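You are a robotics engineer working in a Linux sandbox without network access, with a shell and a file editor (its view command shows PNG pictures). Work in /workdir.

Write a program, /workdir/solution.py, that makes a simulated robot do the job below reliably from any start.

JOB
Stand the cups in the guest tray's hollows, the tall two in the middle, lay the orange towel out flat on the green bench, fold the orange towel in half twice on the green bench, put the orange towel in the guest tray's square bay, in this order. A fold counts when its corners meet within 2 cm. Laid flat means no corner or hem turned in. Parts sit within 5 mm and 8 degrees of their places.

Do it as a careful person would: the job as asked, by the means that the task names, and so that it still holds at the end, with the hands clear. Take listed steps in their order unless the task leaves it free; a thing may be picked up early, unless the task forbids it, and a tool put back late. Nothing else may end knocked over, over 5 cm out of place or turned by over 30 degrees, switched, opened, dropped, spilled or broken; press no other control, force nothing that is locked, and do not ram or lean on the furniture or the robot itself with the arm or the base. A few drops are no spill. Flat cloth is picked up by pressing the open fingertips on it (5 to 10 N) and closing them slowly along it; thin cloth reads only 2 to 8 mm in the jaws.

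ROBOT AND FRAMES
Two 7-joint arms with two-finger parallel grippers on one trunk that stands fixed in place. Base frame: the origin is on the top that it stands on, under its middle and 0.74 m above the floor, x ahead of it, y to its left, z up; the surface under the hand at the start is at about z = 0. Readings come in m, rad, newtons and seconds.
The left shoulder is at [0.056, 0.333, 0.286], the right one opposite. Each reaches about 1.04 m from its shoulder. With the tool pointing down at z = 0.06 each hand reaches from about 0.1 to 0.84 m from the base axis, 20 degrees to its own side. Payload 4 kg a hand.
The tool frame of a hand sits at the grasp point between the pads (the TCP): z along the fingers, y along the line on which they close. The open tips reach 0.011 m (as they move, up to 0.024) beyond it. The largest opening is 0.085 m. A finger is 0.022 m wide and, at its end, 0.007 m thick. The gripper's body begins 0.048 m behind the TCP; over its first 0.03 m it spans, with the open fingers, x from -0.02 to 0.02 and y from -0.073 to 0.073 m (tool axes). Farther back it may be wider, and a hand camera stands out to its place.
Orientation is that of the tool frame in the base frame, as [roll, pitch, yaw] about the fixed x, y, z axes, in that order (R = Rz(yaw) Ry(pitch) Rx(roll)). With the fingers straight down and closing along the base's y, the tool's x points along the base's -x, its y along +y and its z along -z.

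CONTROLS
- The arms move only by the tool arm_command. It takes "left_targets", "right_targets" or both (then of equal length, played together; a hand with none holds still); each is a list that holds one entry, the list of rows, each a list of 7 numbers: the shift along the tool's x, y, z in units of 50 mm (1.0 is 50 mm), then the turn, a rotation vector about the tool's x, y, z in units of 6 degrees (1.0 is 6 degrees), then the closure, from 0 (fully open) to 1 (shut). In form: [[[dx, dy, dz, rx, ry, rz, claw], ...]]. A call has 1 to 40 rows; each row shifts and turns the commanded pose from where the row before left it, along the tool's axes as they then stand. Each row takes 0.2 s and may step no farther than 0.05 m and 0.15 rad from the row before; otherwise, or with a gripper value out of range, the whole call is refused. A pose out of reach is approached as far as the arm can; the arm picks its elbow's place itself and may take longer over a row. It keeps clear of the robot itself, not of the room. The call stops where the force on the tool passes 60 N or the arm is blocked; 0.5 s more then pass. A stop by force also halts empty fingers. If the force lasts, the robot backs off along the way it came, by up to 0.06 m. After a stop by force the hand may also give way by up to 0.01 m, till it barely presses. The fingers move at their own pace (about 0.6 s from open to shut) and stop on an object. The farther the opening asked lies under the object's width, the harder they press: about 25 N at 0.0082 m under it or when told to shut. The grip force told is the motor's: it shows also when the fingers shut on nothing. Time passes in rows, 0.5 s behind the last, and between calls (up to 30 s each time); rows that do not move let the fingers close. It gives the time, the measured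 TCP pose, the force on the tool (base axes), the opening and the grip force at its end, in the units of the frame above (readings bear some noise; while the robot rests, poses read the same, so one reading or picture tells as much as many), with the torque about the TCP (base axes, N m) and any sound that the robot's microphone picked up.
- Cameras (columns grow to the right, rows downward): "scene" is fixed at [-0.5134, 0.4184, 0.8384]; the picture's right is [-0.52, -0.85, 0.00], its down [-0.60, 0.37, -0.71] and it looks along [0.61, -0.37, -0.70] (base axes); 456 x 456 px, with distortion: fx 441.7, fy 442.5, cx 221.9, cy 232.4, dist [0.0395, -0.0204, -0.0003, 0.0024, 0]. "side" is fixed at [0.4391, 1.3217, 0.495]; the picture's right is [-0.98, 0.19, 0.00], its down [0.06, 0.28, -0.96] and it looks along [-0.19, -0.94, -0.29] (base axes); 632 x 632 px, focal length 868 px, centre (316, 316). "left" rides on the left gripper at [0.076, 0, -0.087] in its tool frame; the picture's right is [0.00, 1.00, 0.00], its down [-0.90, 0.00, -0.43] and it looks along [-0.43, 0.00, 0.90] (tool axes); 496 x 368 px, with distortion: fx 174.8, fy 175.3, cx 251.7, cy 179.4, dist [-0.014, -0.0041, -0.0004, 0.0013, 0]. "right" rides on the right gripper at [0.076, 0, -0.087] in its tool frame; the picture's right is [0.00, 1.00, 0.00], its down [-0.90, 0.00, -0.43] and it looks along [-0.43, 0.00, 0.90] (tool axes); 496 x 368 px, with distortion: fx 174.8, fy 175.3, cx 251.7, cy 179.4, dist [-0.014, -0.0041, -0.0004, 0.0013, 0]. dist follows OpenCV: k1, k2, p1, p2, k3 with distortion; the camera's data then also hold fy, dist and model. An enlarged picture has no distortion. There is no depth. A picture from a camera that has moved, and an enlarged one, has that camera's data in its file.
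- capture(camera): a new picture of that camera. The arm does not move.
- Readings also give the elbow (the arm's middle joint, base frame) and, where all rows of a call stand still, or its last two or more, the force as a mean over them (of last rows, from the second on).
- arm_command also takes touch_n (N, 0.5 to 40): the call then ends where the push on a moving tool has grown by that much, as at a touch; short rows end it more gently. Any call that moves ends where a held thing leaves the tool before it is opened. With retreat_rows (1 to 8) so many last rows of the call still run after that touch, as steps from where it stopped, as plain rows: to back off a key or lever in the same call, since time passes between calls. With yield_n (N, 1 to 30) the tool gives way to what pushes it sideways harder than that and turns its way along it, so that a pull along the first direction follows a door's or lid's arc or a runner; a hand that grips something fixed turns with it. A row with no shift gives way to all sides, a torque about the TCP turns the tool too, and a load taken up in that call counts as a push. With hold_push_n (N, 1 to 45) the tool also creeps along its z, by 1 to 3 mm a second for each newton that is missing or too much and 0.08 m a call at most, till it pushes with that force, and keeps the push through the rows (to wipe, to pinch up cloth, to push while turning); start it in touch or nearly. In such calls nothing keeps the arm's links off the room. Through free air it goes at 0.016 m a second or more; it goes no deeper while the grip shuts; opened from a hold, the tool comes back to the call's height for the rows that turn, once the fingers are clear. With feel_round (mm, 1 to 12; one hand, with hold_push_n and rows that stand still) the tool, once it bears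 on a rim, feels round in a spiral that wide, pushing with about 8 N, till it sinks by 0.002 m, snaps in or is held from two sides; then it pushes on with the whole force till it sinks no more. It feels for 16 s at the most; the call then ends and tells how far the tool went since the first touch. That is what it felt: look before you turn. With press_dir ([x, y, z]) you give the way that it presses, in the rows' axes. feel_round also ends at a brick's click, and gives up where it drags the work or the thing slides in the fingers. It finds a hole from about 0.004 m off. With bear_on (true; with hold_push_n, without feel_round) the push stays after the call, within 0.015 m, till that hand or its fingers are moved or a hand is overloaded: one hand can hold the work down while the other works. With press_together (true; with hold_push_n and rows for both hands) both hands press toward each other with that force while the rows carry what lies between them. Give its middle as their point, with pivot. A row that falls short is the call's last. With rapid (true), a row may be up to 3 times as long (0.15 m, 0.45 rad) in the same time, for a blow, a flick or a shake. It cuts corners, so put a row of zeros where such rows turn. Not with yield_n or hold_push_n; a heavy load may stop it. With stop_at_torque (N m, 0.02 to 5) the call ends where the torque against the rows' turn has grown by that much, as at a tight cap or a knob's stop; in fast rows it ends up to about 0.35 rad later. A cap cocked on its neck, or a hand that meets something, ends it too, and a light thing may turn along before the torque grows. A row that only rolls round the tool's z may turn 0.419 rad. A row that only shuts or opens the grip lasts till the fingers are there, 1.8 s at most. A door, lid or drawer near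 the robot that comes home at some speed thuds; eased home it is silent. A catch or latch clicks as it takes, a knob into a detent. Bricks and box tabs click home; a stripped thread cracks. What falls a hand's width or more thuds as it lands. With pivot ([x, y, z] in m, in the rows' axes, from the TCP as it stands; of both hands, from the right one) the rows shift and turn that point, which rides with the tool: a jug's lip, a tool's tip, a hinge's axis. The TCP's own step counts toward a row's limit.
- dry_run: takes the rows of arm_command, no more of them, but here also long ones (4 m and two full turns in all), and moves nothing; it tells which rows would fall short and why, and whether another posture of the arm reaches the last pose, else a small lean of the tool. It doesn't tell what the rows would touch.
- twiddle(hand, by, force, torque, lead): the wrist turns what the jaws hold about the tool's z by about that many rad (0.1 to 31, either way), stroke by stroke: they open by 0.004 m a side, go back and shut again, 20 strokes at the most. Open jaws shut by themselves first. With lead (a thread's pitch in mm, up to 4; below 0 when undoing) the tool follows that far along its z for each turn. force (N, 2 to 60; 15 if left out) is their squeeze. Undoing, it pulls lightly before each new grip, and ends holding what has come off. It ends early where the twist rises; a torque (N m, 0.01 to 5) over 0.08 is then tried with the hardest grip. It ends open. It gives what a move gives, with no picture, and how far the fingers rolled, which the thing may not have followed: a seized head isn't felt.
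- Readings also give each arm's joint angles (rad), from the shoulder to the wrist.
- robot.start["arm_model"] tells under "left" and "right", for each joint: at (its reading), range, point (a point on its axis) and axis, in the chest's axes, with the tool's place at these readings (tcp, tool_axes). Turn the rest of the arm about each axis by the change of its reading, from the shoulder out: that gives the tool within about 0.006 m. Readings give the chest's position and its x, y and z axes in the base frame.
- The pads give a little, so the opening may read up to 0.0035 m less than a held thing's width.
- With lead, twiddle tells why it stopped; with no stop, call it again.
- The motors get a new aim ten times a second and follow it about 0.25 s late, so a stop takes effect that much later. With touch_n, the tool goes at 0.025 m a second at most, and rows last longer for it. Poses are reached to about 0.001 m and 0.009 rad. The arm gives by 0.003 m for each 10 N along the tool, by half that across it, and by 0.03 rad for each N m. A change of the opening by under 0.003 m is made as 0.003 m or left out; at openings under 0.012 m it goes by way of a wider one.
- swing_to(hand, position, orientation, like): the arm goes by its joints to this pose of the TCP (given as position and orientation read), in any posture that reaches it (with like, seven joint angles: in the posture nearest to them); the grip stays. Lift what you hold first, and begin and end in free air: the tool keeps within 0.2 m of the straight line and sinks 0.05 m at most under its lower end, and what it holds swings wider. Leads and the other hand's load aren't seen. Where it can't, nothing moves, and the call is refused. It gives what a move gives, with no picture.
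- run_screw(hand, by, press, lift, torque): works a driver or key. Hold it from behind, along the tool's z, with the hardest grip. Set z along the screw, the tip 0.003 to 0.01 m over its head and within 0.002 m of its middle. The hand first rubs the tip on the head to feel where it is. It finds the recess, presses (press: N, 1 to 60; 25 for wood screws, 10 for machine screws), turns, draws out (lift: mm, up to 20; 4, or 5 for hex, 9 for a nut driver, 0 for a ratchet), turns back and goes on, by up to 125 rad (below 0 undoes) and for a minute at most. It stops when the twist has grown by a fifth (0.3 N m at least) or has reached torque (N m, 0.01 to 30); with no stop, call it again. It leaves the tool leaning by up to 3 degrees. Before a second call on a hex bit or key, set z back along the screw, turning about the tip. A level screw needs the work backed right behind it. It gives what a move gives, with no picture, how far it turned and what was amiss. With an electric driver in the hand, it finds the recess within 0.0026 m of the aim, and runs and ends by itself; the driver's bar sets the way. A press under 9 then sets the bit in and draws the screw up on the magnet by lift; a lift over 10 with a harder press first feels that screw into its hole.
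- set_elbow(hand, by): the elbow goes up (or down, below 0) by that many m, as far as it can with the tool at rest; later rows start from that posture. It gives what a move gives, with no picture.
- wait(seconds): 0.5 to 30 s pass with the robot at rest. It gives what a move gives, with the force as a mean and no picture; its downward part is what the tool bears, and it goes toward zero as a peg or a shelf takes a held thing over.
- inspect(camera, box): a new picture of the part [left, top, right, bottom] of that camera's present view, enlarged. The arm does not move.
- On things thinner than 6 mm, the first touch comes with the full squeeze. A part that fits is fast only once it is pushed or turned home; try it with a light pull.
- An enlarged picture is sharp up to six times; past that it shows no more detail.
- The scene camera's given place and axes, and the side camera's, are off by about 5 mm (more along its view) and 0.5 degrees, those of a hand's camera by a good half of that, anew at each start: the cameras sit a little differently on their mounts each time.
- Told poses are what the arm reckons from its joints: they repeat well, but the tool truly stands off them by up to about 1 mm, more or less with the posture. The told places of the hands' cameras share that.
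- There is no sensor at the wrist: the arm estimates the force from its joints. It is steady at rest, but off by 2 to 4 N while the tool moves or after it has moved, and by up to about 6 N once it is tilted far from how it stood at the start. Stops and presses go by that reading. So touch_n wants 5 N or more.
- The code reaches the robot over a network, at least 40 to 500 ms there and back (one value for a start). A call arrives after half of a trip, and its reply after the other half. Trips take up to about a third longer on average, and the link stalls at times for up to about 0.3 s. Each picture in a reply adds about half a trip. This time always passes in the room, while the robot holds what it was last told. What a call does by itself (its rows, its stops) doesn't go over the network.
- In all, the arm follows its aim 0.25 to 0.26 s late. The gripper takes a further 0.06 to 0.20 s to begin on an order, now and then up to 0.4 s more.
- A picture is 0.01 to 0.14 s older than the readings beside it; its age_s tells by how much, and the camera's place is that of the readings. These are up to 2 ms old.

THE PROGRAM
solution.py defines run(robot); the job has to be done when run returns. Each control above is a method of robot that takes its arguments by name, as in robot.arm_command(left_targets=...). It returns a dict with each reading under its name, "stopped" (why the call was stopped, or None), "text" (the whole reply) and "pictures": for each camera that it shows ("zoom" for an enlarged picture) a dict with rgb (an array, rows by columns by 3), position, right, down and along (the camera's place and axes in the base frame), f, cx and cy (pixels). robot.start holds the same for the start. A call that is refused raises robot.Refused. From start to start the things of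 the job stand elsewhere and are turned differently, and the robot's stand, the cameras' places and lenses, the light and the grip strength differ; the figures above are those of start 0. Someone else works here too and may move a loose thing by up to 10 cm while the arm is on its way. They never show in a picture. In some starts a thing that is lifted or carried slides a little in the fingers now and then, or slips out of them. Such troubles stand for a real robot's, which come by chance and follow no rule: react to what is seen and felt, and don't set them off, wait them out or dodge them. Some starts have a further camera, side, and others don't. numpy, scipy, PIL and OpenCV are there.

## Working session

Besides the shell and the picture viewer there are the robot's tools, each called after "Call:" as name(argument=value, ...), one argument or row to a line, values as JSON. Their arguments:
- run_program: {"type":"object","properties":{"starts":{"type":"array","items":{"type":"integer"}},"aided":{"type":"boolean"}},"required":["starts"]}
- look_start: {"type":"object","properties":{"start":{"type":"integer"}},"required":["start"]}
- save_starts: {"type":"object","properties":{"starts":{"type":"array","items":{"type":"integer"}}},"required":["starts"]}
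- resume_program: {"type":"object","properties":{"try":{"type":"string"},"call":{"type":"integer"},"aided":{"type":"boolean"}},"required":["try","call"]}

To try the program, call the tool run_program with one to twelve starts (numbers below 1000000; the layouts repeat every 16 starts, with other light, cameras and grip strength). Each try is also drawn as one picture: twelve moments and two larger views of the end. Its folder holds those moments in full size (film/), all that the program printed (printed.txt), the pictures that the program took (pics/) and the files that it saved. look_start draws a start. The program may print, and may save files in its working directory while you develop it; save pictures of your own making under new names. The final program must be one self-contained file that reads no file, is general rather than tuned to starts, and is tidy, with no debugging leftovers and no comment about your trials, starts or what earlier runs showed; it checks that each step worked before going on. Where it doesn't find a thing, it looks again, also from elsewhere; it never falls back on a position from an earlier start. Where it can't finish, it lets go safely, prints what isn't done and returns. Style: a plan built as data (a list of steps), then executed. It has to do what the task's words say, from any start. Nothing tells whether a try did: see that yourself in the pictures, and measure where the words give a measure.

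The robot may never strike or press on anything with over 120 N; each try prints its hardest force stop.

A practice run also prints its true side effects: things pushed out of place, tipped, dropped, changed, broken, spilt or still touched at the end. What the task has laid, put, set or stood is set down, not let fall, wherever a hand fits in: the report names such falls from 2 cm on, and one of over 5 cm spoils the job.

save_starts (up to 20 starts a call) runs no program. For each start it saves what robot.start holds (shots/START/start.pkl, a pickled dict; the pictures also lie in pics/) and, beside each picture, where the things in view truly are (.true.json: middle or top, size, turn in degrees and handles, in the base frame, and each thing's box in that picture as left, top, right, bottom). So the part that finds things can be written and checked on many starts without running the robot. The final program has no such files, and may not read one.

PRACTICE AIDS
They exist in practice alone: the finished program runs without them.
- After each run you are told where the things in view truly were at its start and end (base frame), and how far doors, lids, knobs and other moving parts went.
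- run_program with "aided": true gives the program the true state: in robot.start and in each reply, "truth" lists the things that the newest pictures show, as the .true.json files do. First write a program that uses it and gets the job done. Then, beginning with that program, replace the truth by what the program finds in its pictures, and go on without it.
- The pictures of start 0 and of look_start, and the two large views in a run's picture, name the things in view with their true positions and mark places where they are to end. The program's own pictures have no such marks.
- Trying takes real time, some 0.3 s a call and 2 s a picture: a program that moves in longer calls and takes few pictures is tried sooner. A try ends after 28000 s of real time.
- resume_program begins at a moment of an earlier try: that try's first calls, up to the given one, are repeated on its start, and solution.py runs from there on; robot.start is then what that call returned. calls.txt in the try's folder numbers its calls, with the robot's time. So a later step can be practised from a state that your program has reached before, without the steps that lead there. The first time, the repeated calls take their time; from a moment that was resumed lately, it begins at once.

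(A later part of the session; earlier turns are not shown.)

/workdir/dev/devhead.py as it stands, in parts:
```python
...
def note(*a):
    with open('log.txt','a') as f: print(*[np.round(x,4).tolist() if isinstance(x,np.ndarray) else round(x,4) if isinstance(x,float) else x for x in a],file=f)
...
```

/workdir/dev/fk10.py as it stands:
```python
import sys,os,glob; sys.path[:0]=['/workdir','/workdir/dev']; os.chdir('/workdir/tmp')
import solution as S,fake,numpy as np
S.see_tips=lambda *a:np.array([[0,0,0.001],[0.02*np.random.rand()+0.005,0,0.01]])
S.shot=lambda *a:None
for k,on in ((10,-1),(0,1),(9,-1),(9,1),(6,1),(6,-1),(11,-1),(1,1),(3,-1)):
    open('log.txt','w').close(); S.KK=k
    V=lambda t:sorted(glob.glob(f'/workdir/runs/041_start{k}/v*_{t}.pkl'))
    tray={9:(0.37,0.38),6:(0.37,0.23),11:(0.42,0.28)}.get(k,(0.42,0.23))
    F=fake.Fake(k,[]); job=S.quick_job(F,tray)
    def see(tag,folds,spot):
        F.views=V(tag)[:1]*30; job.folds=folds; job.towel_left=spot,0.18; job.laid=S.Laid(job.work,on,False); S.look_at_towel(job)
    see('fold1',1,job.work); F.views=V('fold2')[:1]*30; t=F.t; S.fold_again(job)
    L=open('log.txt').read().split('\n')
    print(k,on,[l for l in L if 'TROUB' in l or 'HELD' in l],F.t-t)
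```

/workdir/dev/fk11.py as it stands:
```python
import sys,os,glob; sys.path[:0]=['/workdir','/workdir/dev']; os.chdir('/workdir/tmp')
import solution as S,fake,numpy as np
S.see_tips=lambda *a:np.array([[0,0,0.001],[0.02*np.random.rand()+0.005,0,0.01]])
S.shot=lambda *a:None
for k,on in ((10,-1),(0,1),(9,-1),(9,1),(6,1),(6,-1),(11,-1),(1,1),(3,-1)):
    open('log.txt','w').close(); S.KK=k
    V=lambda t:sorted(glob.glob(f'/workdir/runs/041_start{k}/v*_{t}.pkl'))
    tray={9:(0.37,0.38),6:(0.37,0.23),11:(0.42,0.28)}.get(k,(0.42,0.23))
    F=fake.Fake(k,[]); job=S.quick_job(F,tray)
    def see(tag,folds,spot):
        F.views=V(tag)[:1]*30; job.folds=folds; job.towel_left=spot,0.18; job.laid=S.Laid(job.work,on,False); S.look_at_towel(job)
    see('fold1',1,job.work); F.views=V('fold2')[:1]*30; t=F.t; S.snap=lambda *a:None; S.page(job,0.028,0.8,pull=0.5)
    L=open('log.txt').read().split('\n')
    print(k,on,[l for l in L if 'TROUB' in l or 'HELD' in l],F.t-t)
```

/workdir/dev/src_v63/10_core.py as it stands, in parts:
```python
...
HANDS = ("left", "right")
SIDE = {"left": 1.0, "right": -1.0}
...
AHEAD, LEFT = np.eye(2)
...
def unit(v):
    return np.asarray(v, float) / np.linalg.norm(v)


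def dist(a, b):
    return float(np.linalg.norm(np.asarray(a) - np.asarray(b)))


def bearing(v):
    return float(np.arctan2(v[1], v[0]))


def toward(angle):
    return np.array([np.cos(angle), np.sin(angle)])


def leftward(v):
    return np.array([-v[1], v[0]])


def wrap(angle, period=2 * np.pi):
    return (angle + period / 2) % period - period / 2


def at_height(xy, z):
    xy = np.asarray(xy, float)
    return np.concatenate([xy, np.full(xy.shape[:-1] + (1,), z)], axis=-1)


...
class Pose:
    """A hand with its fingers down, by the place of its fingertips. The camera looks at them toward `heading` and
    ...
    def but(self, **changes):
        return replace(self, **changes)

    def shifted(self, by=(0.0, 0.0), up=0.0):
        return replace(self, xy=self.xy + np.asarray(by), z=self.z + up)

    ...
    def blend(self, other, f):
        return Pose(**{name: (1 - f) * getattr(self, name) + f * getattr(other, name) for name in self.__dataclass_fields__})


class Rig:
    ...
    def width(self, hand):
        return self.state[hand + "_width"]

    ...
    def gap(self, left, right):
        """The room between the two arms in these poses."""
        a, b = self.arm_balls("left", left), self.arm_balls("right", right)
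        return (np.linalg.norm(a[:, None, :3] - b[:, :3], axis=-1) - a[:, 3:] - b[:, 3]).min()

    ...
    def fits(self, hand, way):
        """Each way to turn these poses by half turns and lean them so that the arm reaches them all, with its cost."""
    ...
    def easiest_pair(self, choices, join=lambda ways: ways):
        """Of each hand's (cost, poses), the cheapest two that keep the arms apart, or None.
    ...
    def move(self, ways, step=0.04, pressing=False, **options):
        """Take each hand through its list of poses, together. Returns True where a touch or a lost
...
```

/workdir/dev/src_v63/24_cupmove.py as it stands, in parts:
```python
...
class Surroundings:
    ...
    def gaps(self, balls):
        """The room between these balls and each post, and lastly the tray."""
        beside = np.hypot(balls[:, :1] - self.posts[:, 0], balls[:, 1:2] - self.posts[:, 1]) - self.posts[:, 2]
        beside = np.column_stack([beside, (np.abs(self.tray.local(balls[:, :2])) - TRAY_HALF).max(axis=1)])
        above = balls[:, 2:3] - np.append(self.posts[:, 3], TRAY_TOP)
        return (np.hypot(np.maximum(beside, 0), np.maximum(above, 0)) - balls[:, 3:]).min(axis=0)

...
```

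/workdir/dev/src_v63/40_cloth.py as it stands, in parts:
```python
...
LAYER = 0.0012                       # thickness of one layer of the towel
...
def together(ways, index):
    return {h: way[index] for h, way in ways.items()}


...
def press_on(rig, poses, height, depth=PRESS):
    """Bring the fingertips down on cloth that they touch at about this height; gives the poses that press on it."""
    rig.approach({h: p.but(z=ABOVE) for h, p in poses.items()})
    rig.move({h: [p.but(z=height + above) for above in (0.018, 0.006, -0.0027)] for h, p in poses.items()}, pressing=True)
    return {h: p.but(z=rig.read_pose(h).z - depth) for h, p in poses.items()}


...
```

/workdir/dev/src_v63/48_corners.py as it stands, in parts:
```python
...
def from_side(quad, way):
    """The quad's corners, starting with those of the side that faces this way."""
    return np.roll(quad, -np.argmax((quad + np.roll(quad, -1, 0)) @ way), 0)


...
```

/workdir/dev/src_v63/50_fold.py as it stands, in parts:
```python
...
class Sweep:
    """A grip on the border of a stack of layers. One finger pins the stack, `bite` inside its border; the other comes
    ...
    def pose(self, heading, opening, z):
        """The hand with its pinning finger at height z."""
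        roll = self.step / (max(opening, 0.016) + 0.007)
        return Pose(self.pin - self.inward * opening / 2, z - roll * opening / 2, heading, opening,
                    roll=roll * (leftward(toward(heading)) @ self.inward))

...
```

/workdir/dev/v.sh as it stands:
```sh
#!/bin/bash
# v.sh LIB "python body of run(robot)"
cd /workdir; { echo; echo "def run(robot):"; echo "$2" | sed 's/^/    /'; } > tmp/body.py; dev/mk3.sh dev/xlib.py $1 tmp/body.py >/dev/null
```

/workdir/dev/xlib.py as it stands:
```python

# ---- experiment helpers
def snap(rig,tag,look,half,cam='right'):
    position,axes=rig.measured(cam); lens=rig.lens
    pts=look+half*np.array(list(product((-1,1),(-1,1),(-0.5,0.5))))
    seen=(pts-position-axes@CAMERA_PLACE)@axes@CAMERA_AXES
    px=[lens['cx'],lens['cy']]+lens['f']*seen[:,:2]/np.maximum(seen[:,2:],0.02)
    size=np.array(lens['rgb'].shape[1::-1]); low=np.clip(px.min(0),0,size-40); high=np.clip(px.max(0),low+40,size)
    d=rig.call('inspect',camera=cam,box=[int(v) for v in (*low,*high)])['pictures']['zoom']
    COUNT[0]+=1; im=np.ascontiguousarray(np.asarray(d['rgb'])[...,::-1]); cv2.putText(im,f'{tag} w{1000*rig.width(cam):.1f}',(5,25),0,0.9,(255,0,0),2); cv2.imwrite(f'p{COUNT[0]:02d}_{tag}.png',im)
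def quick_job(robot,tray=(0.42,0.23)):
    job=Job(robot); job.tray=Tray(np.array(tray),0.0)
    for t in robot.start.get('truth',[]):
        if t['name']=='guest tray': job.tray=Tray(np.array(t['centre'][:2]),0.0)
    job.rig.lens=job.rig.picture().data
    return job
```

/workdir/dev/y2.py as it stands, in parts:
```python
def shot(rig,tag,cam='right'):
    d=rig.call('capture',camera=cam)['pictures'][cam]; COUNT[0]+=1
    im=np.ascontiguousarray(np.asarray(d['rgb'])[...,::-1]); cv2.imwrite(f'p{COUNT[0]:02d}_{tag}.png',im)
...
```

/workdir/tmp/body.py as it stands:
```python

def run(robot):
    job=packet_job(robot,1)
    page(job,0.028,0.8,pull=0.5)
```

View /workdir/tmp/m.png

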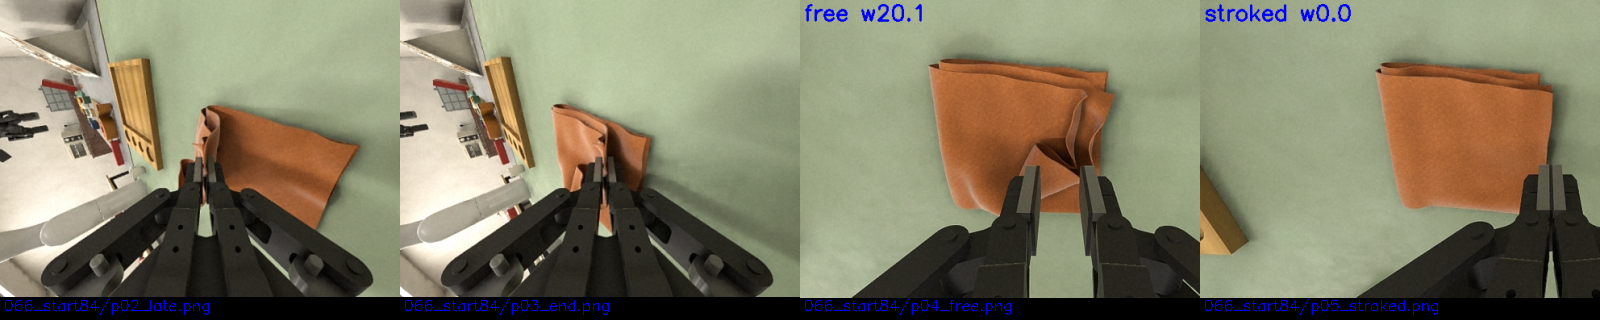

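```bash
cd /workdir; cat >> dev/y2.py <<'E'

def page2(job,inset=0.02,bite=0.042,over=0.003,z_end=0.016,high=0.057,tilt=0.0,shots=True,leans=(0.06,0.09,0.12,0.16,0.2),dry=False):
    rig=job.rig; note('VAR two',inset,bite,over,z_end,high,tilt)
    a, b, c, d = from_side(job.towel.quad, LEFT)
    outward=leftward(unit(c - d)); half=dist(a+d,b+c)/4-inset
    def one(aside,lean):
        sweep = Sweep((a + b) / 2 + aside * unit(b - a), leftward(unit(b - a)), bite, LAYER)
        lean=lean*np.sign(aside*unit(b-a)@toward(sweep.start.heading))
        start = Pose(sweep.pin, 0.02, sweep.start.heading, 0.0,lean)
        end = Pose((c + d) / 2 + aside * unit(c - d) - outward * (bite - over), z_end,
                   start.heading + wrap(bearing(outward) - bearing(sweep.inward)), 0.0,lean)
        arc = [start.blend(end, (1 - np.cos(t)) / 2).shifted(up=high * np.sin(t)) for t in np.linspace(0, np.pi, 17)]
        apart = end.but(opening=0.03)
        off = [end.blend(apart, 0.5), apart, apart, apart.but(z=0.06), apart.but(z=0.09)]
        down = [end.shifted(outward * run).but(z=z) for run, z in (
            (-0.035, 0.08), (-0.035, 0.03), (-0.035, 0.012), (bite + 0.004, 0.009), (bite + 0.004, 0.1))]
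        return sweep,[sweep.start.but(lean=lean)]+arc+off+down
    best=None
    for side in (1,-1):
        sweeps={h:one(side*SIDE[h]*half,0)[0] for h in HANDS}
        choices={h:[fit for lean in leans for fit in rig.fits(h,one(side*SIDE[h]*half,lean)[1])] for h in HANDS}
        ways=rig.easiest_pair(choices)
        if ways:
            cost=max(abs(p.lean) for w in ways.values() for p in w)
            if dry: print(side,round(cost,2),[(round(w[0].lean,2),round(w[0].heading,2),w[0].xy.round(3).tolist()) for w in ways.values()],round(min(rig.gap(*q) for q in zip(*ways.values())),3))
            if not best or cost<best[0]: best=cost,ways,sweeps
    if dry: return print('none' if not best else '')
    _,ways,sweeps=best; note('VAR leans',[(w[0].lean,w[0].heading,w[0].xy) for w in ways.values()])
    depth=0.0045; lows=press_on(rig,together(ways,0),1.3*LAYER-LAYER/2+0.011*abs(ways['left'][0].lean),depth); cl={}
    for h in HANDS:
        s=ways[h][0]; z=lows[h].z+abs(s.roll)*s.opening/2
        q=[sweeps[h].pose(s.heading,o,z).but(lean=s.lean) for o in np.linspace(s.opening,0,round(s.opening/0.004)+1)]
        cl[h]=q+[q[-1],q[-1],q[-1].shifted(up=depth),q[-1].shifted(up=depth+0.004)]
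    rig.move(cl); note('HELD',[rig.width(h) for h in HANDS]); gaps(rig,'pinched')
    job.folds, job.towel_left = 2, ((a + b + 3 * c + 3 * d) / 8, 0.14)
    rig.move({h:w[1:18] for h,w in ways.items()},step=0.02); gaps(rig,'end')
    if shots: shot(rig,'end')
    rig.move({h:w[18:23] for h,w in ways.items()},step=0.012); gaps(rig,'free')
    if shots: snap(rig,'free',at_height(job.towel_left[0],0.01),0.1)
    rig.move({h:w[23:] for h,w in ways.items()},step=0.015); gaps(rig,'stroked')
    if shots: snap(rig,'stroked',at_height(job.towel_left[0],0.01),0.1)
E
dev/v.sh dev/y2.py "pass"; sed 's/S.fold_again(job)/S.page2(job,dry=True)/' dev/fk10.py > dev/fk11.py; time python3 dev/fk11.py
```

```text
1 0.12 [(np.float64(-0.12), 0.01, [0.374, 0.043]), (np.float64(-0.12), -3.13, [0.47, 0.044])] 0.009

10 -1 [] 0.0
1 0.16 [(np.float64(-0.16), 0.01, [0.395, 0.042]), (np.float64(-0.09), -3.13, [0.493, 0.043])] 0.012

0 1 [] 0.0
1 0.12 [(np.float64(-0.12), 0.01, [0.359, 0.123]), (np.float64(-0.12), -3.13, [0.455, 0.124])] 0.009

9 -1 [] 0.0
1 0.12 [(np.float64(-0.12), 0.01, [0.359, 0.123]), (np.float64(-0.12), -3.13, [0.455, 0.124])] 0.009

9 1 [] 0.0
1 0.16 [(np.float64(-0.16), 0.0, [0.372, 0.04]), (np.float64(-0.09), -3.14, [0.467, 0.04])] 0.009

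6 1 [] 0.0
1 0.16 [(np.float64(-0.16), 0.0, [0.372, 0.04]), (np.float64(-0.09), -3.14, [0.467, 0.04])] 0.009

6 -1 [] 0.0
1 0.12 [(np.float64(-0.12), 0.03, [0.374, 0.094]), (np.float64(-0.12), -3.11, [0.47, 0.097])] 0.01
-1 0.2 [(np.float64(-0.2), 3.17, [0.47, 0.097]), (np.float64(-0.06), 0.03, [0.374, 0.094])] 0.013

11 -1 [] 0.0
1 0.16 [(np.float64(-0.16), 0.02, [0.373, 0.045]), (np.float64(-0.06), -3.12, [0.471, 0.047])] 0.008

1 1 [] 0.0
1 0.12 [(np.float64(-0.12), 0.01, [0.371, 0.045]), (np.float64(-0.12), -3.14, [0.467, 0.045])] 0.008

3 -1 [] 0.0
real	0m2.663s
user	0m2.710s
sys	0m0.092s
```

```bash
cd /workdir; ls; ls dev | head -100; wc -l src/*.py; cat dev/y2.py; cat dev/v.sh dev/mk3.sh dev/last.sh
```

```text
__pycache__
dev
pics
runs
shots
solution.py
src
start0
tmp
c1.py
callno.py
core_v1.py
cp1.py
cv.py
cz.py
cz2.py
devhead.py
devtail.py
e1.py
e10.py
e10head.py
e10lib.py
e11.py
e12.py
e13.py
e14.py
e14lib.py
e15.py
e15lib.py
e16.py
e17.py
e17lib.py
e18.py
e19.py
e2.py
e20.py
e3.py
e4.py
e5.py
e6.py
e6lib.py
e7.py
e8.py
e9.py
f1.py
f1err.py
fake.py
fk.py
fk10.py
fk11.py
fk2.py
fk3.py
fk4.py
fk5.py
fk6.py
fk7.py
fk8.py
fk9.py
flat.py
fold_midline.py
gapchk.py
kmont.py
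last.sh
lib0.py
lost.py
lost2.py
mk.sh
mk2.sh
mk3.sh
mont.py
nocups.py
o9.py
off1.py
off2.py
off3.py
off4.py
off5.py
off6.py
off7.py
off8.py
pack.py
passes.py
pm.py
pm2.py
raw.py
rs.py
s.sh
seq.py
sh.sh
slip.py
src_v23
src_v29
src_v30
src_v40
src_v41
src_v42
src_v50
src_v55
src_v56
src_v63
sum10.py
sum9.py
tail.py
tips.py
tp.py
trk.py
v.sh
vc.py
vm.py
  486 src/10_core.py
  169 src/20_tray.py
   82 src/22_cups.py
  118 src/24_cupmove.py
  126 src/26_cupdo.py
  151 src/30_outline.py
   59 src/40_cloth.py
  195 src/45_spread.py
  108 src/48_corners.py
  199 src/50_fold.py
  111 src/60_plan.py
 1804 total

def shot(rig,tag,cam='right'):
    d=rig.call('capture',camera=cam)['pictures'][cam]; COUNT[0]+=1
    im=np.ascontiguousarray(np.asarray(d['rgb'])[...,::-1]); cv2.imwrite(f'p{COUNT[0]:02d}_{tag}.png',im)
def page(job,aside=0.028,tilt=0.8,bite=0.042,over=0.003,z_end=0.014,high=0.057,pull=0.0,by=0.6,stroke=True,shots=True):
    rig, hand = job.rig, "right"; note('VAR',aside,tilt,bite,over,z_end,high,pull,by)
    a, b, c, d = from_side(job.towel.quad, LEFT)
    outward, aside = leftward(unit(c - d)), job.laid.onward * aside
    sweep = Sweep((a + b) / 2 + aside * unit(b - a), leftward(unit(b - a)), bite, LAYER)
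    start = Pose(sweep.pin, 0.02, sweep.start.heading, 0.0)
    heading=start.heading + wrap(bearing(outward) - bearing(sweep.inward))
    roll=-tilt*(leftward(toward(heading))@outward)
    end = Pose((c + d) / 2 + aside * unit(c - d) - outward * (bite - over), z_end, heading, 0.0)
    arc = [start.blend(end, (1 - np.cos(t)) / 2).shifted(up=high * np.sin(t)).but(roll=roll*min(t/np.pi/by,1)) for t in np.linspace(0, np.pi, 17)]
    gap=0.02
    apart = arc[-1].shifted(-outward*np.cos(tilt)*gap/2,np.sin(tilt)*gap/2).but(opening=gap)
    away=apart.shifted(outward*0.06*np.cos(pull),0.06*np.sin(pull))
    off = [arc[-1].blend(apart, 0.5), apart, apart, away, away.shifted(up=0.03), end.but(z=0.1,opening=gap)]
    down = [end.shifted(outward * run).but(z=z) for run, z in (
        (-0.035, 0.08), (-0.035, 0.03), (-0.035, 0.012), (bite + 0.004, 0.009), (bite + 0.004, 0.1))]
    way = rig.fit_all({hand: [sweep.start] + arc + off+down})[hand]
    if not sweep.take(rig, hand, way[0], 1.3 * LAYER, 0.0045, (0.0015, 0.02)):
        return
    job.folds, job.towel_left = 2, ((a + b + 3 * c + 3 * d) / 8, 0.14)
    if shots:
        rig.go(hand, *way[1:12], step=0.02); shot(rig,'late')
        rig.go(hand, *way[12:1 + len(arc)], step=0.02); shot(rig,'end')
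    else: rig.go(hand, *way[1:1 + len(arc)], step=0.02)
    gaps(rig,'end')
    rig.go(hand, *way[1 + len(arc):-len(down)-2], step=0.012); rig.go(hand,*way[-len(down)-2:-len(down)])
    snap(rig,'free',at_height(job.towel_left[0],0.01),0.1); gaps(rig, 'free')
    if stroke:
        rig.go(hand,*way[-len(down):],step=0.015); snap(rig,'stroked',at_height(job.towel_left[0],0.01),0.1); gaps(rig,'stroked')
RUN=int(os.getcwd().split('/')[-1].split('_')[0]) if '_start' in os.getcwd() else 0
def packet_job(robot,folds=2):
    job=quick_job(robot); job.folds=folds
    t=true_towel(job.rig); job.towel_left=(np.array(t['centre'][:2]),0.14 if folds==2 else 0.18)
    C=np.array(t['own_corners']); job.laid=Laid(job.work,-np.sign(C[:,0].mean()-t['centre'][0]),False)
    look_at_towel(job); return job

def page2(job,inset=0.02,bite=0.042,over=0.003,z_end=0.016,high=0.057,tilt=0.0,shots=True,leans=(0.06,0.09,0.12,0.16,0.2),dry=False):
    rig=job.rig; note('VAR two',inset,bite,over,z_end,high,tilt)
    a, b, c, d = from_side(job.towel.quad, LEFT)
    outward=leftward(unit(c - d)); half=dist(a+d,b+c)/4-inset
    def one(aside,lean):
        sweep = Sweep((a + b) / 2 + aside * unit(b - a), leftward(unit(b - a)), bite, LAYER)
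        lean=lean*np.sign(aside*unit(b-a)@toward(sweep.start.heading))
        start = Pose(sweep.pin, 0.02, sweep.start.heading, 0.0,lean)
        end = Pose((c + d) / 2 + aside * unit(c - d) - outward * (bite - over), z_end,
                   start.heading + wrap(bearing(outward) - bearing(sweep.inward)), 0.0,lean)
        arc = [start.blend(end, (1 - np.cos(t)) / 2).shifted(up=high * np.sin(t)) for t in np.linspace(0, np.pi, 17)]
        apart = end.but(opening=0.03)
        off = [end.blend(apart, 0.5), apart, apart, apart.but(z=0.06), apart.but(z=0.09)]
        down = [end.shifted(outward * run).but(z=z) for run, z in (
            (-0.035, 0.08), (-0.035, 0.03), (-0.035, 0.012), (bite + 0.004, 0.009), (bite + 0.004, 0.1))]
        return sweep,[sweep.start.but(lean=lean)]+arc+off+down
    best=None
    for side in (1,-1):
        sweeps={h:one(side*SIDE[h]*half,0)[0] for h in HANDS}
        choices={h:[fit for lean in leans for fit in rig.fits(h,one(side*SIDE[h]*half,lean)[1])] for h in HANDS}
        ways=rig.easiest_pair(choices)
        if ways:
            cost=max(abs(p.lean) for w in ways.values() for p in w)
            if dry: print(side,round(cost,2),[(round(w[0].lean,2),round(w[0].heading,2),w[0].xy.round(3).tolist()) for w in ways.values()],round(min(rig.gap(*q) for q in zip(*ways.values())),3))
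            if not best or cost<best[0]: best=cost,ways,sweeps
    if dry: return print('none' if not best else '')
    _,ways,sweeps=best; note('VAR leans',[(w[0].lean,w[0].heading,w[0].xy) for w in ways.values()])
    depth=0.0045; lows=press_on(rig,together(ways,0),1.3*LAYER-LAYER/2+0.011*abs(ways['left'][0].lean),depth); cl={}
    for h in HANDS:
        s=ways[h][0]; z=lows[h].z+abs(s.roll)*s.opening/2
        q=[sweeps[h].pose(s.heading,o,z).but(lean=s.lean) for o in np.linspace(s.opening,0,round(s.opening/0.004)+1)]
        cl[h]=q+[q[-1],q[-1],q[-1].shifted(up=depth),q[-1].shifted(up=depth+0.004)]
    rig.move(cl); note('HELD',[rig.width(h) for h in HANDS]); gaps(rig,'pinched')
    job.folds, job.towel_left = 2, ((a + b + 3 * c + 3 * d) / 8, 0.14)
    rig.move({h:w[1:18] for h,w in ways.items()},step=0.02); gaps(rig,'end')
    if shots: shot(rig,'end')
    rig.move({h:w[18:23] for h,w in ways.items()},step=0.012); gaps(rig,'free')
    if shots: snap(rig,'free',at_height(job.towel_left[0],0.01),0.1)
    rig.move({h:w[23:] for h,w in ways.items()},step=0.015); gaps(rig,'stroked')
    if shots: snap(rig,'stroked',at_height(job.towel_left[0],0.01),0.1)
#!/bin/bash
# v.sh LIB "python body of run(robot)"
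cd /workdir; { echo; echo "def run(robot):"; echo "$2" | sed 's/^/    /'; } > tmp/body.py; dev/mk3.sh dev/xlib.py $1 tmp/body.py >/dev/null
#!/bin/bash
cd /workdir; dev/mk.sh src/[2-6]*.py "$@" dev/devtail.py; python3 -m pyflakes solution.py 2>/dev/null
#!/bin/bash
# last.sh N: logs and pictures of the last N runs
cd /workdir; ds=$(ls -d runs/* | tail -${1:-1}); for d in $ds; do echo "== $d"; grep -E "^(VAR|HELD|GAPS|TROUB|TIPS|Trace)|Error" $d/log.txt | sed 's/, /,/g; s/GAPS//; s/along//; s/across//'; done
python3 - $ds <<'P'
import sys,cv2,glob,numpy as np
rows=[]
for d in sys.argv[1:]:
    ims=[]
    for f in sorted(glob.glob(d+'/p*.png'))[:5]:
        im=cv2.imread(f); s=min(400/im.shape[1],320/im.shape[0]); im=cv2.resize(im,None,fx=s,fy=s,interpolation=cv2.INTER_AREA); c=np.zeros((320,400,3),np.uint8); c[:im.shape[0],:im.shape[1]]=im[:320,:400]
        cv2.putText(c,f[5:],(3,310),0,0.5,(255,0,0),1); ims.append(c)
    rows.append(ims)
n=max(map(len,rows))
if n: cv2.imwrite('tmp/m.png',np.vstack([np.hstack(r+[np.zeros((320,400,3),np.uint8)]*(n-len(r))) for r in rows]))
P
```

```bash
cd /workdir; cat src/50_fold.py src/60_plan.py
```

```text
# ---------------------------------------------------------------- folding the towel

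CLEAR = 0.014                        # how far outside a hem the finger that sweeps it up comes down
ARC = 0.057                          # how high a hem rises over the ends of its way
FOLDING = ((0.2, 0.132), (0.17, 0.116), (0.12, 0.102), (0.06, 0.054), (0.02, 0.02), (0.0, 0.012))  # run to go, height


@dataclass
class Sweep:
    """A grip on the border of a stack of layers. One finger pins the stack, `bite` inside its border; the other comes
    down outside it, lower by `step`, and sweeps the border up against the first."""
    border: np.ndarray
    inward: np.ndarray
    bite: float
    step: float

    @property
    def pin(self):
        return self.border + self.bite * self.inward

    @property
    def start(self):
        return self.pose(bearing(self.inward) + np.pi / 2, self.bite + CLEAR, 0.0)

    def pose(self, heading, opening, z):
        """The hand with its pinning finger at height z."""
        roll = self.step / (max(opening, 0.016) + 0.007)
        return Pose(self.pin - self.inward * opening / 2, z - roll * opening / 2, heading, opening,
                    roll=roll * (leftward(toward(heading)) @ self.inward))

    def take(self, rig, hand, start, thickness, depth, widths):
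        """Do it from this start, and tell whether the jaws hold cloth within this range of widths."""
        low = press_on(rig, {hand: start}, thickness - self.step / 2, depth)[hand]
        note('TOUCH', low.z + depth + self.step / 2, start.roll, rig.read_pose(hand).roll, rig.force(hand))  # DEV
        z = low.z + abs(start.roll) * start.opening / 2
        closing = [self.pose(start.heading, opening, z).but(lean=start.lean)
                   for opening in np.linspace(start.opening, 0, round(start.opening / 0.004) + 1)]
        rig.go(hand, *closing, closing[-1], closing[-1], closing[-1].shifted(up=depth), closing[-1].shifted(up=depth + 0.004))
        note('HELD', [rig.width(hand)]); gaps(rig, 'pinched')  # DEV
        if not widths[0] < rig.width(hand) < widths[1]:
            smooth_out(rig, {hand: start.opening}, {hand: self.inward}, thickness)
        return rig.pose[hand].opening == 0


def wipe_over(rig, way):
    """Open both hands, and wipe the ridge that they held over toward `way` with the fingers that are behind it."""
    ways = {}
    for h in HANDS:
        apart = rig.pose[h].shifted(0.003 * way).but(opening=0.03)
        wiped = apart.shifted(0.035 * way, 0.004)
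        ways[h] = [rig.pose[h].blend(apart, 0.5), apart, apart, wiped, wiped.but(z=0.06), wiped.but(z=ABOVE)]
    rig.move(ways, step=0.015)


def fold_once(job):
    """Both hands lift the middle line till the halves hang side by side, and lay them down together."""
    rig, way = job.rig, AHEAD * (job.laid.onward if job.laid else -1)
    a, b, c, d = from_side(job.towel.quad, -LEFT)
    ends = {"right": (a + b) / 2, "left": (c + d) / 2}
    line = unit(ends["left"] - ends["right"])
    crease, ways = job.work + 0.065 * way, {}
    for h in HANDS:
        grip = Pose(ends[h] - SIDE[h] * 0.02 * line, 0.0, bearing(line), 0.036)
        last = Pose(crease + SIDE[h] * (dist(*ends.values()) / 2 - 0.02) * LEFT, 0.0, np.pi / 2, 0.0)
        laying = [last.shifted(-way * run).but(z=z) for run, z in FOLDING]
        ways[h] = [grip, grip.but(opening=0.0).blend(laying[0], 0.3).but(z=0.08)] + laying + [laying[-1].shifted(0.04 * way)]
    ways = rig.fit_all(ways)
    if len(pinch(rig, together(ways, 0))) < 2:
        return smooth_out(rig, {h: 0.04 for h in HANDS})
    job.folds, job.laid, job.towel_left = 1, Laid(crease, way[0], False), (job.work, 0.18)
    rig.move({h: poses[1:3] for h, poses in ways.items()}, step=0.025)
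    rig.move({h: poses[3:-1] for h, poses in ways.items()}, step=0.02)
    wipe_over(rig, way)


def fold_again(job):
    """The right hand turns the strip's end that is near the tray over onto its far end, like a page, and strokes it down."""
    rig, hand, bite = job.rig, "right", 0.042
    a, b, c, d = from_side(job.towel.quad, LEFT)
    outward, aside = leftward(unit(c - d)), job.laid.onward * 0.028
    sweep = Sweep((a + b) / 2 + aside * unit(b - a), leftward(unit(b - a)), bite, LAYER)
    start = Pose(sweep.pin, 0.02, sweep.start.heading, 0.0)
    end = Pose((c + d) / 2 + aside * unit(c - d) - outward * (bite - 0.002), 0.016,
               start.heading + wrap(bearing(outward) - bearing(sweep.inward)), 0.0)
    arc = [start.blend(end, (1 - np.cos(t)) / 2).shifted(up=ARC * np.sin(t)) for t in np.linspace(0, np.pi, 17)]
    apart = end.but(opening=0.03)
    off = [end.blend(apart, 0.5), apart, apart, apart.but(z=0.06), apart.but(z=0.09)]
    down = [end.shifted(outward * run).but(z=z) for run, z in (
        (-0.035, 0.08), (-0.035, 0.03), (-0.035, 0.012), (bite + 0.004, 0.009), (bite + 0.004, 0.08))]
    way = rig.fit_all({hand: [sweep.start] + arc + off + down})[hand]
    if not sweep.take(rig, hand, way[0], 1.3 * LAYER, 0.0045, (0.0015, 0.007)):
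        return
    job.folds, job.towel_left = 2, ((a + b + 3 * c + 3 * d) / 8, 0.14)
    rig.go(hand, *way[1:1 + len(arc)], step=0.02)
    rig.go(hand, *way[1 + len(arc):-len(down)], step=0.012)
    gaps(rig, 'free')  # DEV
    rig.go(hand, *way[-len(down):], step=0.015)


def stroke(rig, sweep, openings, height, depth):
    """With the pinning finger pressed on cloth at this height, move the other one through these openings."""
    way = rig.fit_all({"left": [sweep.pose(sweep.start.heading, opening, 0.0) for opening in openings]})["left"]
    low = press_on(rig, {"left": way[0]}, height + way[0].z, depth)["left"]
    way = [p.shifted(up=low.z - way[0].z) for p in way]
    rig.go("left", *way, *(way[-1].shifted(up=up) for up in (0.0, 0.002, 0.01, 0.04, 0.1)))


def mend_corner(job):
    """At the corner that gapes most: where the top layer ends short, pin the lower ones and draw it toward their hems;
    else pin the towel and comb out over the corner, just above the layers."""
    worst = np.argmax(gaps_at_corners(job))
    (corner, axes), tips = open_corners(job)[worst], job.tips[worst]
    top, hem = tips[-1], tips[:2, 0].min()
    short = top[0] - hem
    if job.folds == 2 and short > 0.0105:
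        inside, side, step = ((0.008, 0.014, -0.002), (0.016, 0.022, -0.003))[KK // 2 % 2]
        note('VAR draw', short, inside, side, step)  # DEV
        pin = corner + np.array([hem + 0.005, max(top[1], tips[0, 1]) + side]) @ axes
        openings = np.linspace(short + inside - 0.005, inside + 0.001, max(2, int((short - 0.006) / 0.0033) + 1))
        stroke(job.rig, Sweep(pin, -axes[0], 0.0, step), openings, job.tray.floor(corner) + 1.3 * LAYER, PRESS)
    else:
        note('VAR comb')  # DEV
        inward = unit(axes.sum(axis=0))
        stroke(job.rig, Sweep(corner + MAX_OPENING * inward, inward, 0.0, -0.005), np.linspace(0.016, MAX_OPENING, 11), stack_height(job), 0.002)


def has_size(towel, length, width, over):
    """Whether the outline is about a rectangle of this size."""
    excess = np.sort(np.linalg.norm(towel.quad - np.roll(towel.quad, 1, 0), axis=1)) - [width, width, length, length]
    return excess.min() > -0.016 and excess.max() < over


def folded_once(job):
    return job.folds == 1 and has_size(job.towel, TOWEL_SIDE, TOWEL_SIDE / 2, 0.022)


def folded_twice(job):
    return job.folds == 2 and has_size(job.towel, TOWEL_SIDE / 2, TOWEL_SIDE / 2, 0.03)


# ---------------------------------------------------------------- putting the towel in the bay

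def look_at_bay(job):
    look_at_tray(job, BAY, 0.24)


def waits_on_bench(job):
    return folded_twice(job) and not job.tray.covers(job.towel.line, 0.0).any()


def lies_in_bay(job):
    return folded_twice(job) and job.tray.in_bay(job.towel.line, 0.004).all()


def carry_to_bay(job):
    """Take the packet by its fold and draw it over the tray's rim into the bay."""
    rig, bite, aside = job.rig, (0.029, 0.04)[KK % 2], job.laid.onward * 0.025
    way = max(TRAY_SIDES @ job.tray.axes, key=lambda side: side @ LEFT)
    a, b, c, d = from_side(job.towel.quad, way)
    sweep = Sweep((a + b) / 2 + aside * unit(b - a), leftward(unit(b - a)), bite, (2, 1)[KK % 2] * LAYER)
    lifted = Pose(sweep.pin + 0.02 * way, 0.015, sweep.start.heading, 0.0)
    end = Pose(job.tray.bay + way * (dist(a + b, c + d) / 4 - bite + 0.012) + 0.8 * aside * leftward(way), BAY_FLOOR + 0.01,
               lifted.heading + wrap(bearing(-way) - bearing(sweep.inward)), 0.0)
    rim = (end.xy - job.tray.centre) @ way + TRAY_HALF[1]
    over = [end.shifted(-way * run).but(z=z) for run, z in ((rim + 0.04, 0.04), (rim - 0.03, 0.04), (0.03, 0.028), (0, end.z))]
    apart = end.shifted(way * 0.012).but(opening=0.04)
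    off = [end.blend(apart, 0.5), apart, apart, apart, apart.shifted(up=0.02), apart.shifted(up=0.08)]
    poses = rig.fit_all({"left": [sweep.start, lifted] + over + off})["left"]
    if sweep.take(rig, "left", poses[0], 2.7 * LAYER, 0.004, (0.0015, 0.014)):
        job.towel_left = job.tray.bay, 0.14
        rig.go("left", *poses[1:], step=0.015)


def skew(job):
    """How far the packet is turned against the tray."""
    a, b, c, d = job.towel.quad
    return wrap(bearing(a - b + d - c + leftward(c - b + d - a)) - job.tray.yaw, np.pi / 2)


def lies_square(job):
    return dist(job.towel.quad.mean(axis=0), job.tray.bay) < 0.0035 and abs(skew(job)) < np.radians(4)


def slide_to_middle(job):
    """Press on the packet with both fingers and slide it to the middle of the bay."""
    rig, middle = job.rig, job.towel.quad.mean(axis=0)
    start = Pose(middle, 0.0, job.tray.yaw + np.pi / 2, 0.07)
    start, end = rig.fit_all({"left": [start, start.but(xy=job.tray.bay, heading=start.heading - skew(job))]})["left"]
    low = press_on(rig, {"left": start}, stack_height(job) + 0.001, 0.001)["left"]
    job.towel_left = job.tray.bay, 0.14
    rig.go("left", low, *(end.but(z=low.z + up) for up in (0.0, 0.0, 0.004)), step=0.005)
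    rig.go("left", end.but(z=ABOVE))
    note('VAR slide')  # DEV


def mend_in_bay(job):
    """The same in the bay, where the packet first needs room from the rim."""
    mend_corner(job) if job.tray.in_bay(job.towel.line, -0.012).all() else slide_to_middle(job)

# ---------------------------------------------------------------- the plan

class Job:
    """The robot, and what it knows of the things."""

    def __init__(self, robot):
        self.rig = Rig(robot)
        self.tray = None
        self.seated, self.loose = [], []
        self.towel = None            # its outline at the last look
        self.towel_left = None       # middle and half size of the square that it was left in
        self.folds = 0
        self.laid = None
        self.tips = []               # of its corners, for each place where they are to meet
        self.missed = []             # places where a pinch caught nothing
        self.passes = self.idle = 0
        self.most_seen = 0.0
        self.looks = set()           # those that still hold

    @property
    def work(self):
        """The place on the bench, beside the tray, where the towel is laid out."""
        return np.array([min(0.43, self.tray.centre[0] + 0.04), min(0.0, self.tray.centre[1] - 0.31)])

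    def allows(self, grip):
        """Whether a pinch may be tried here."""
        has_room = self.tray.in_bay(grip.xy, -0.028) or not self.tray.covers(grip.xy, 0.03)
        return has_room and all(dist(grip.xy, place) > 0.009 for place in self.missed)


@dataclass(frozen=True)
class Step:
    name: str
    looks: tuple                     # take in the things
    done: Callable                   # whether they are as the step is to leave them
    act: Callable                    # makes one attempt
    tries: int
    ready: Callable = None           # whether an attempt can start from them; if not, the towel is laid flat anew


TOWEL, CORNERS = (look_at_towel,), (look_at_towel, look_at_corners)
LAY_FLAT = Step("lay the towel flat", TOWEL, lies_flat, flatten, 16)
PLAN = [
    Step("stand the cups in the tray", (look_at_cups,), cups_are_seated, seat_a_cup, 12),
    LAY_FLAT,
    Step("fold the towel in half", TOWEL, folded_once, fold_once, 3, lies_flat),
    Step("bring the first fold's corners together", CORNERS, corners_meet, mend_corner, 1, folded_once),
    Step("fold the towel in half again", TOWEL, folded_twice, fold_again, 4, folded_once),
    Step("bring the second fold's corners together", CORNERS, corners_meet, mend_corner, 2, folded_twice),
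    Step("put the towel in the tray's bay", (look_at_bay, look_at_towel), lies_in_bay, carry_to_bay, 4, waits_on_bench),
    Step("bring its corners together in the bay", CORNERS, corners_meet, mend_in_bay, 4, lies_in_bay),
    Step("slide the towel to the middle of the bay", TOWEL, lies_square, slide_to_middle, 3, lies_in_bay),
    Step("see that the cups still stand in the tray", (look_at_cups,), cups_are_seated, seat_a_cup, 3),
]
RESTARTS = 0


def recover(rig):
    """After a move that went wrong: open the hands, raise them and bring the arms to their usual posture."""
    for h in HANDS:
        try:
            apart = rig.pose[h].but(opening=min(rig.width(h) + 0.016, MAX_OPENING))
            if apart.z < HOVER - 0.005:
                rig.go(h, apart, apart, apart, apart.drawn_back(HOVER))
            rig.unwind(h)
        except Trouble as trouble:
            print(f"clearing the {h} hand: {trouble}")


def carry_out(job, step):
    """Look and act till the step is done; tells whether it is."""
    for tries_left in range(step.tries, -1, -1):
        try:
            for look in step.looks:
                if look not in job.looks:
                    look(job)
                    job.looks.add(look)
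            if step.done(job):
                return True
            if not tries_left or step.ready and not step.ready(job):
                return False
            job.looks.clear()
            step.act(job)
        except Trouble as trouble:
            print(f"{step.name}: {trouble}")
            note('TROUBLE', step.name, trouble)  # DEV
            job.looks.clear()
            recover(job.rig)
    return False


def run(robot):
    job = Job(robot)
    recover(job.rig)
    index, restarts = 0, RESTARTS
    while index < len(PLAN):
        step = PLAN[index]
        if carry_out(job, step):
            note('DONE', step.name)  # DEV
            index += 1
        elif step.ready and restarts:
            print(f"could not {step.name}; starting over with the towel")
            note('RESTART', step.name)  # DEV
            index, restarts = PLAN.index(LAY_FLAT), restarts - 1
        elif step.done is corners_meet:  # DEV
            index += 1  # DEV
        else:
            break
    recover(job.rig)
    print("not done: " + "; ".join(step.name for step in PLAN[index:]) if index < len(PLAN) else "done")
```

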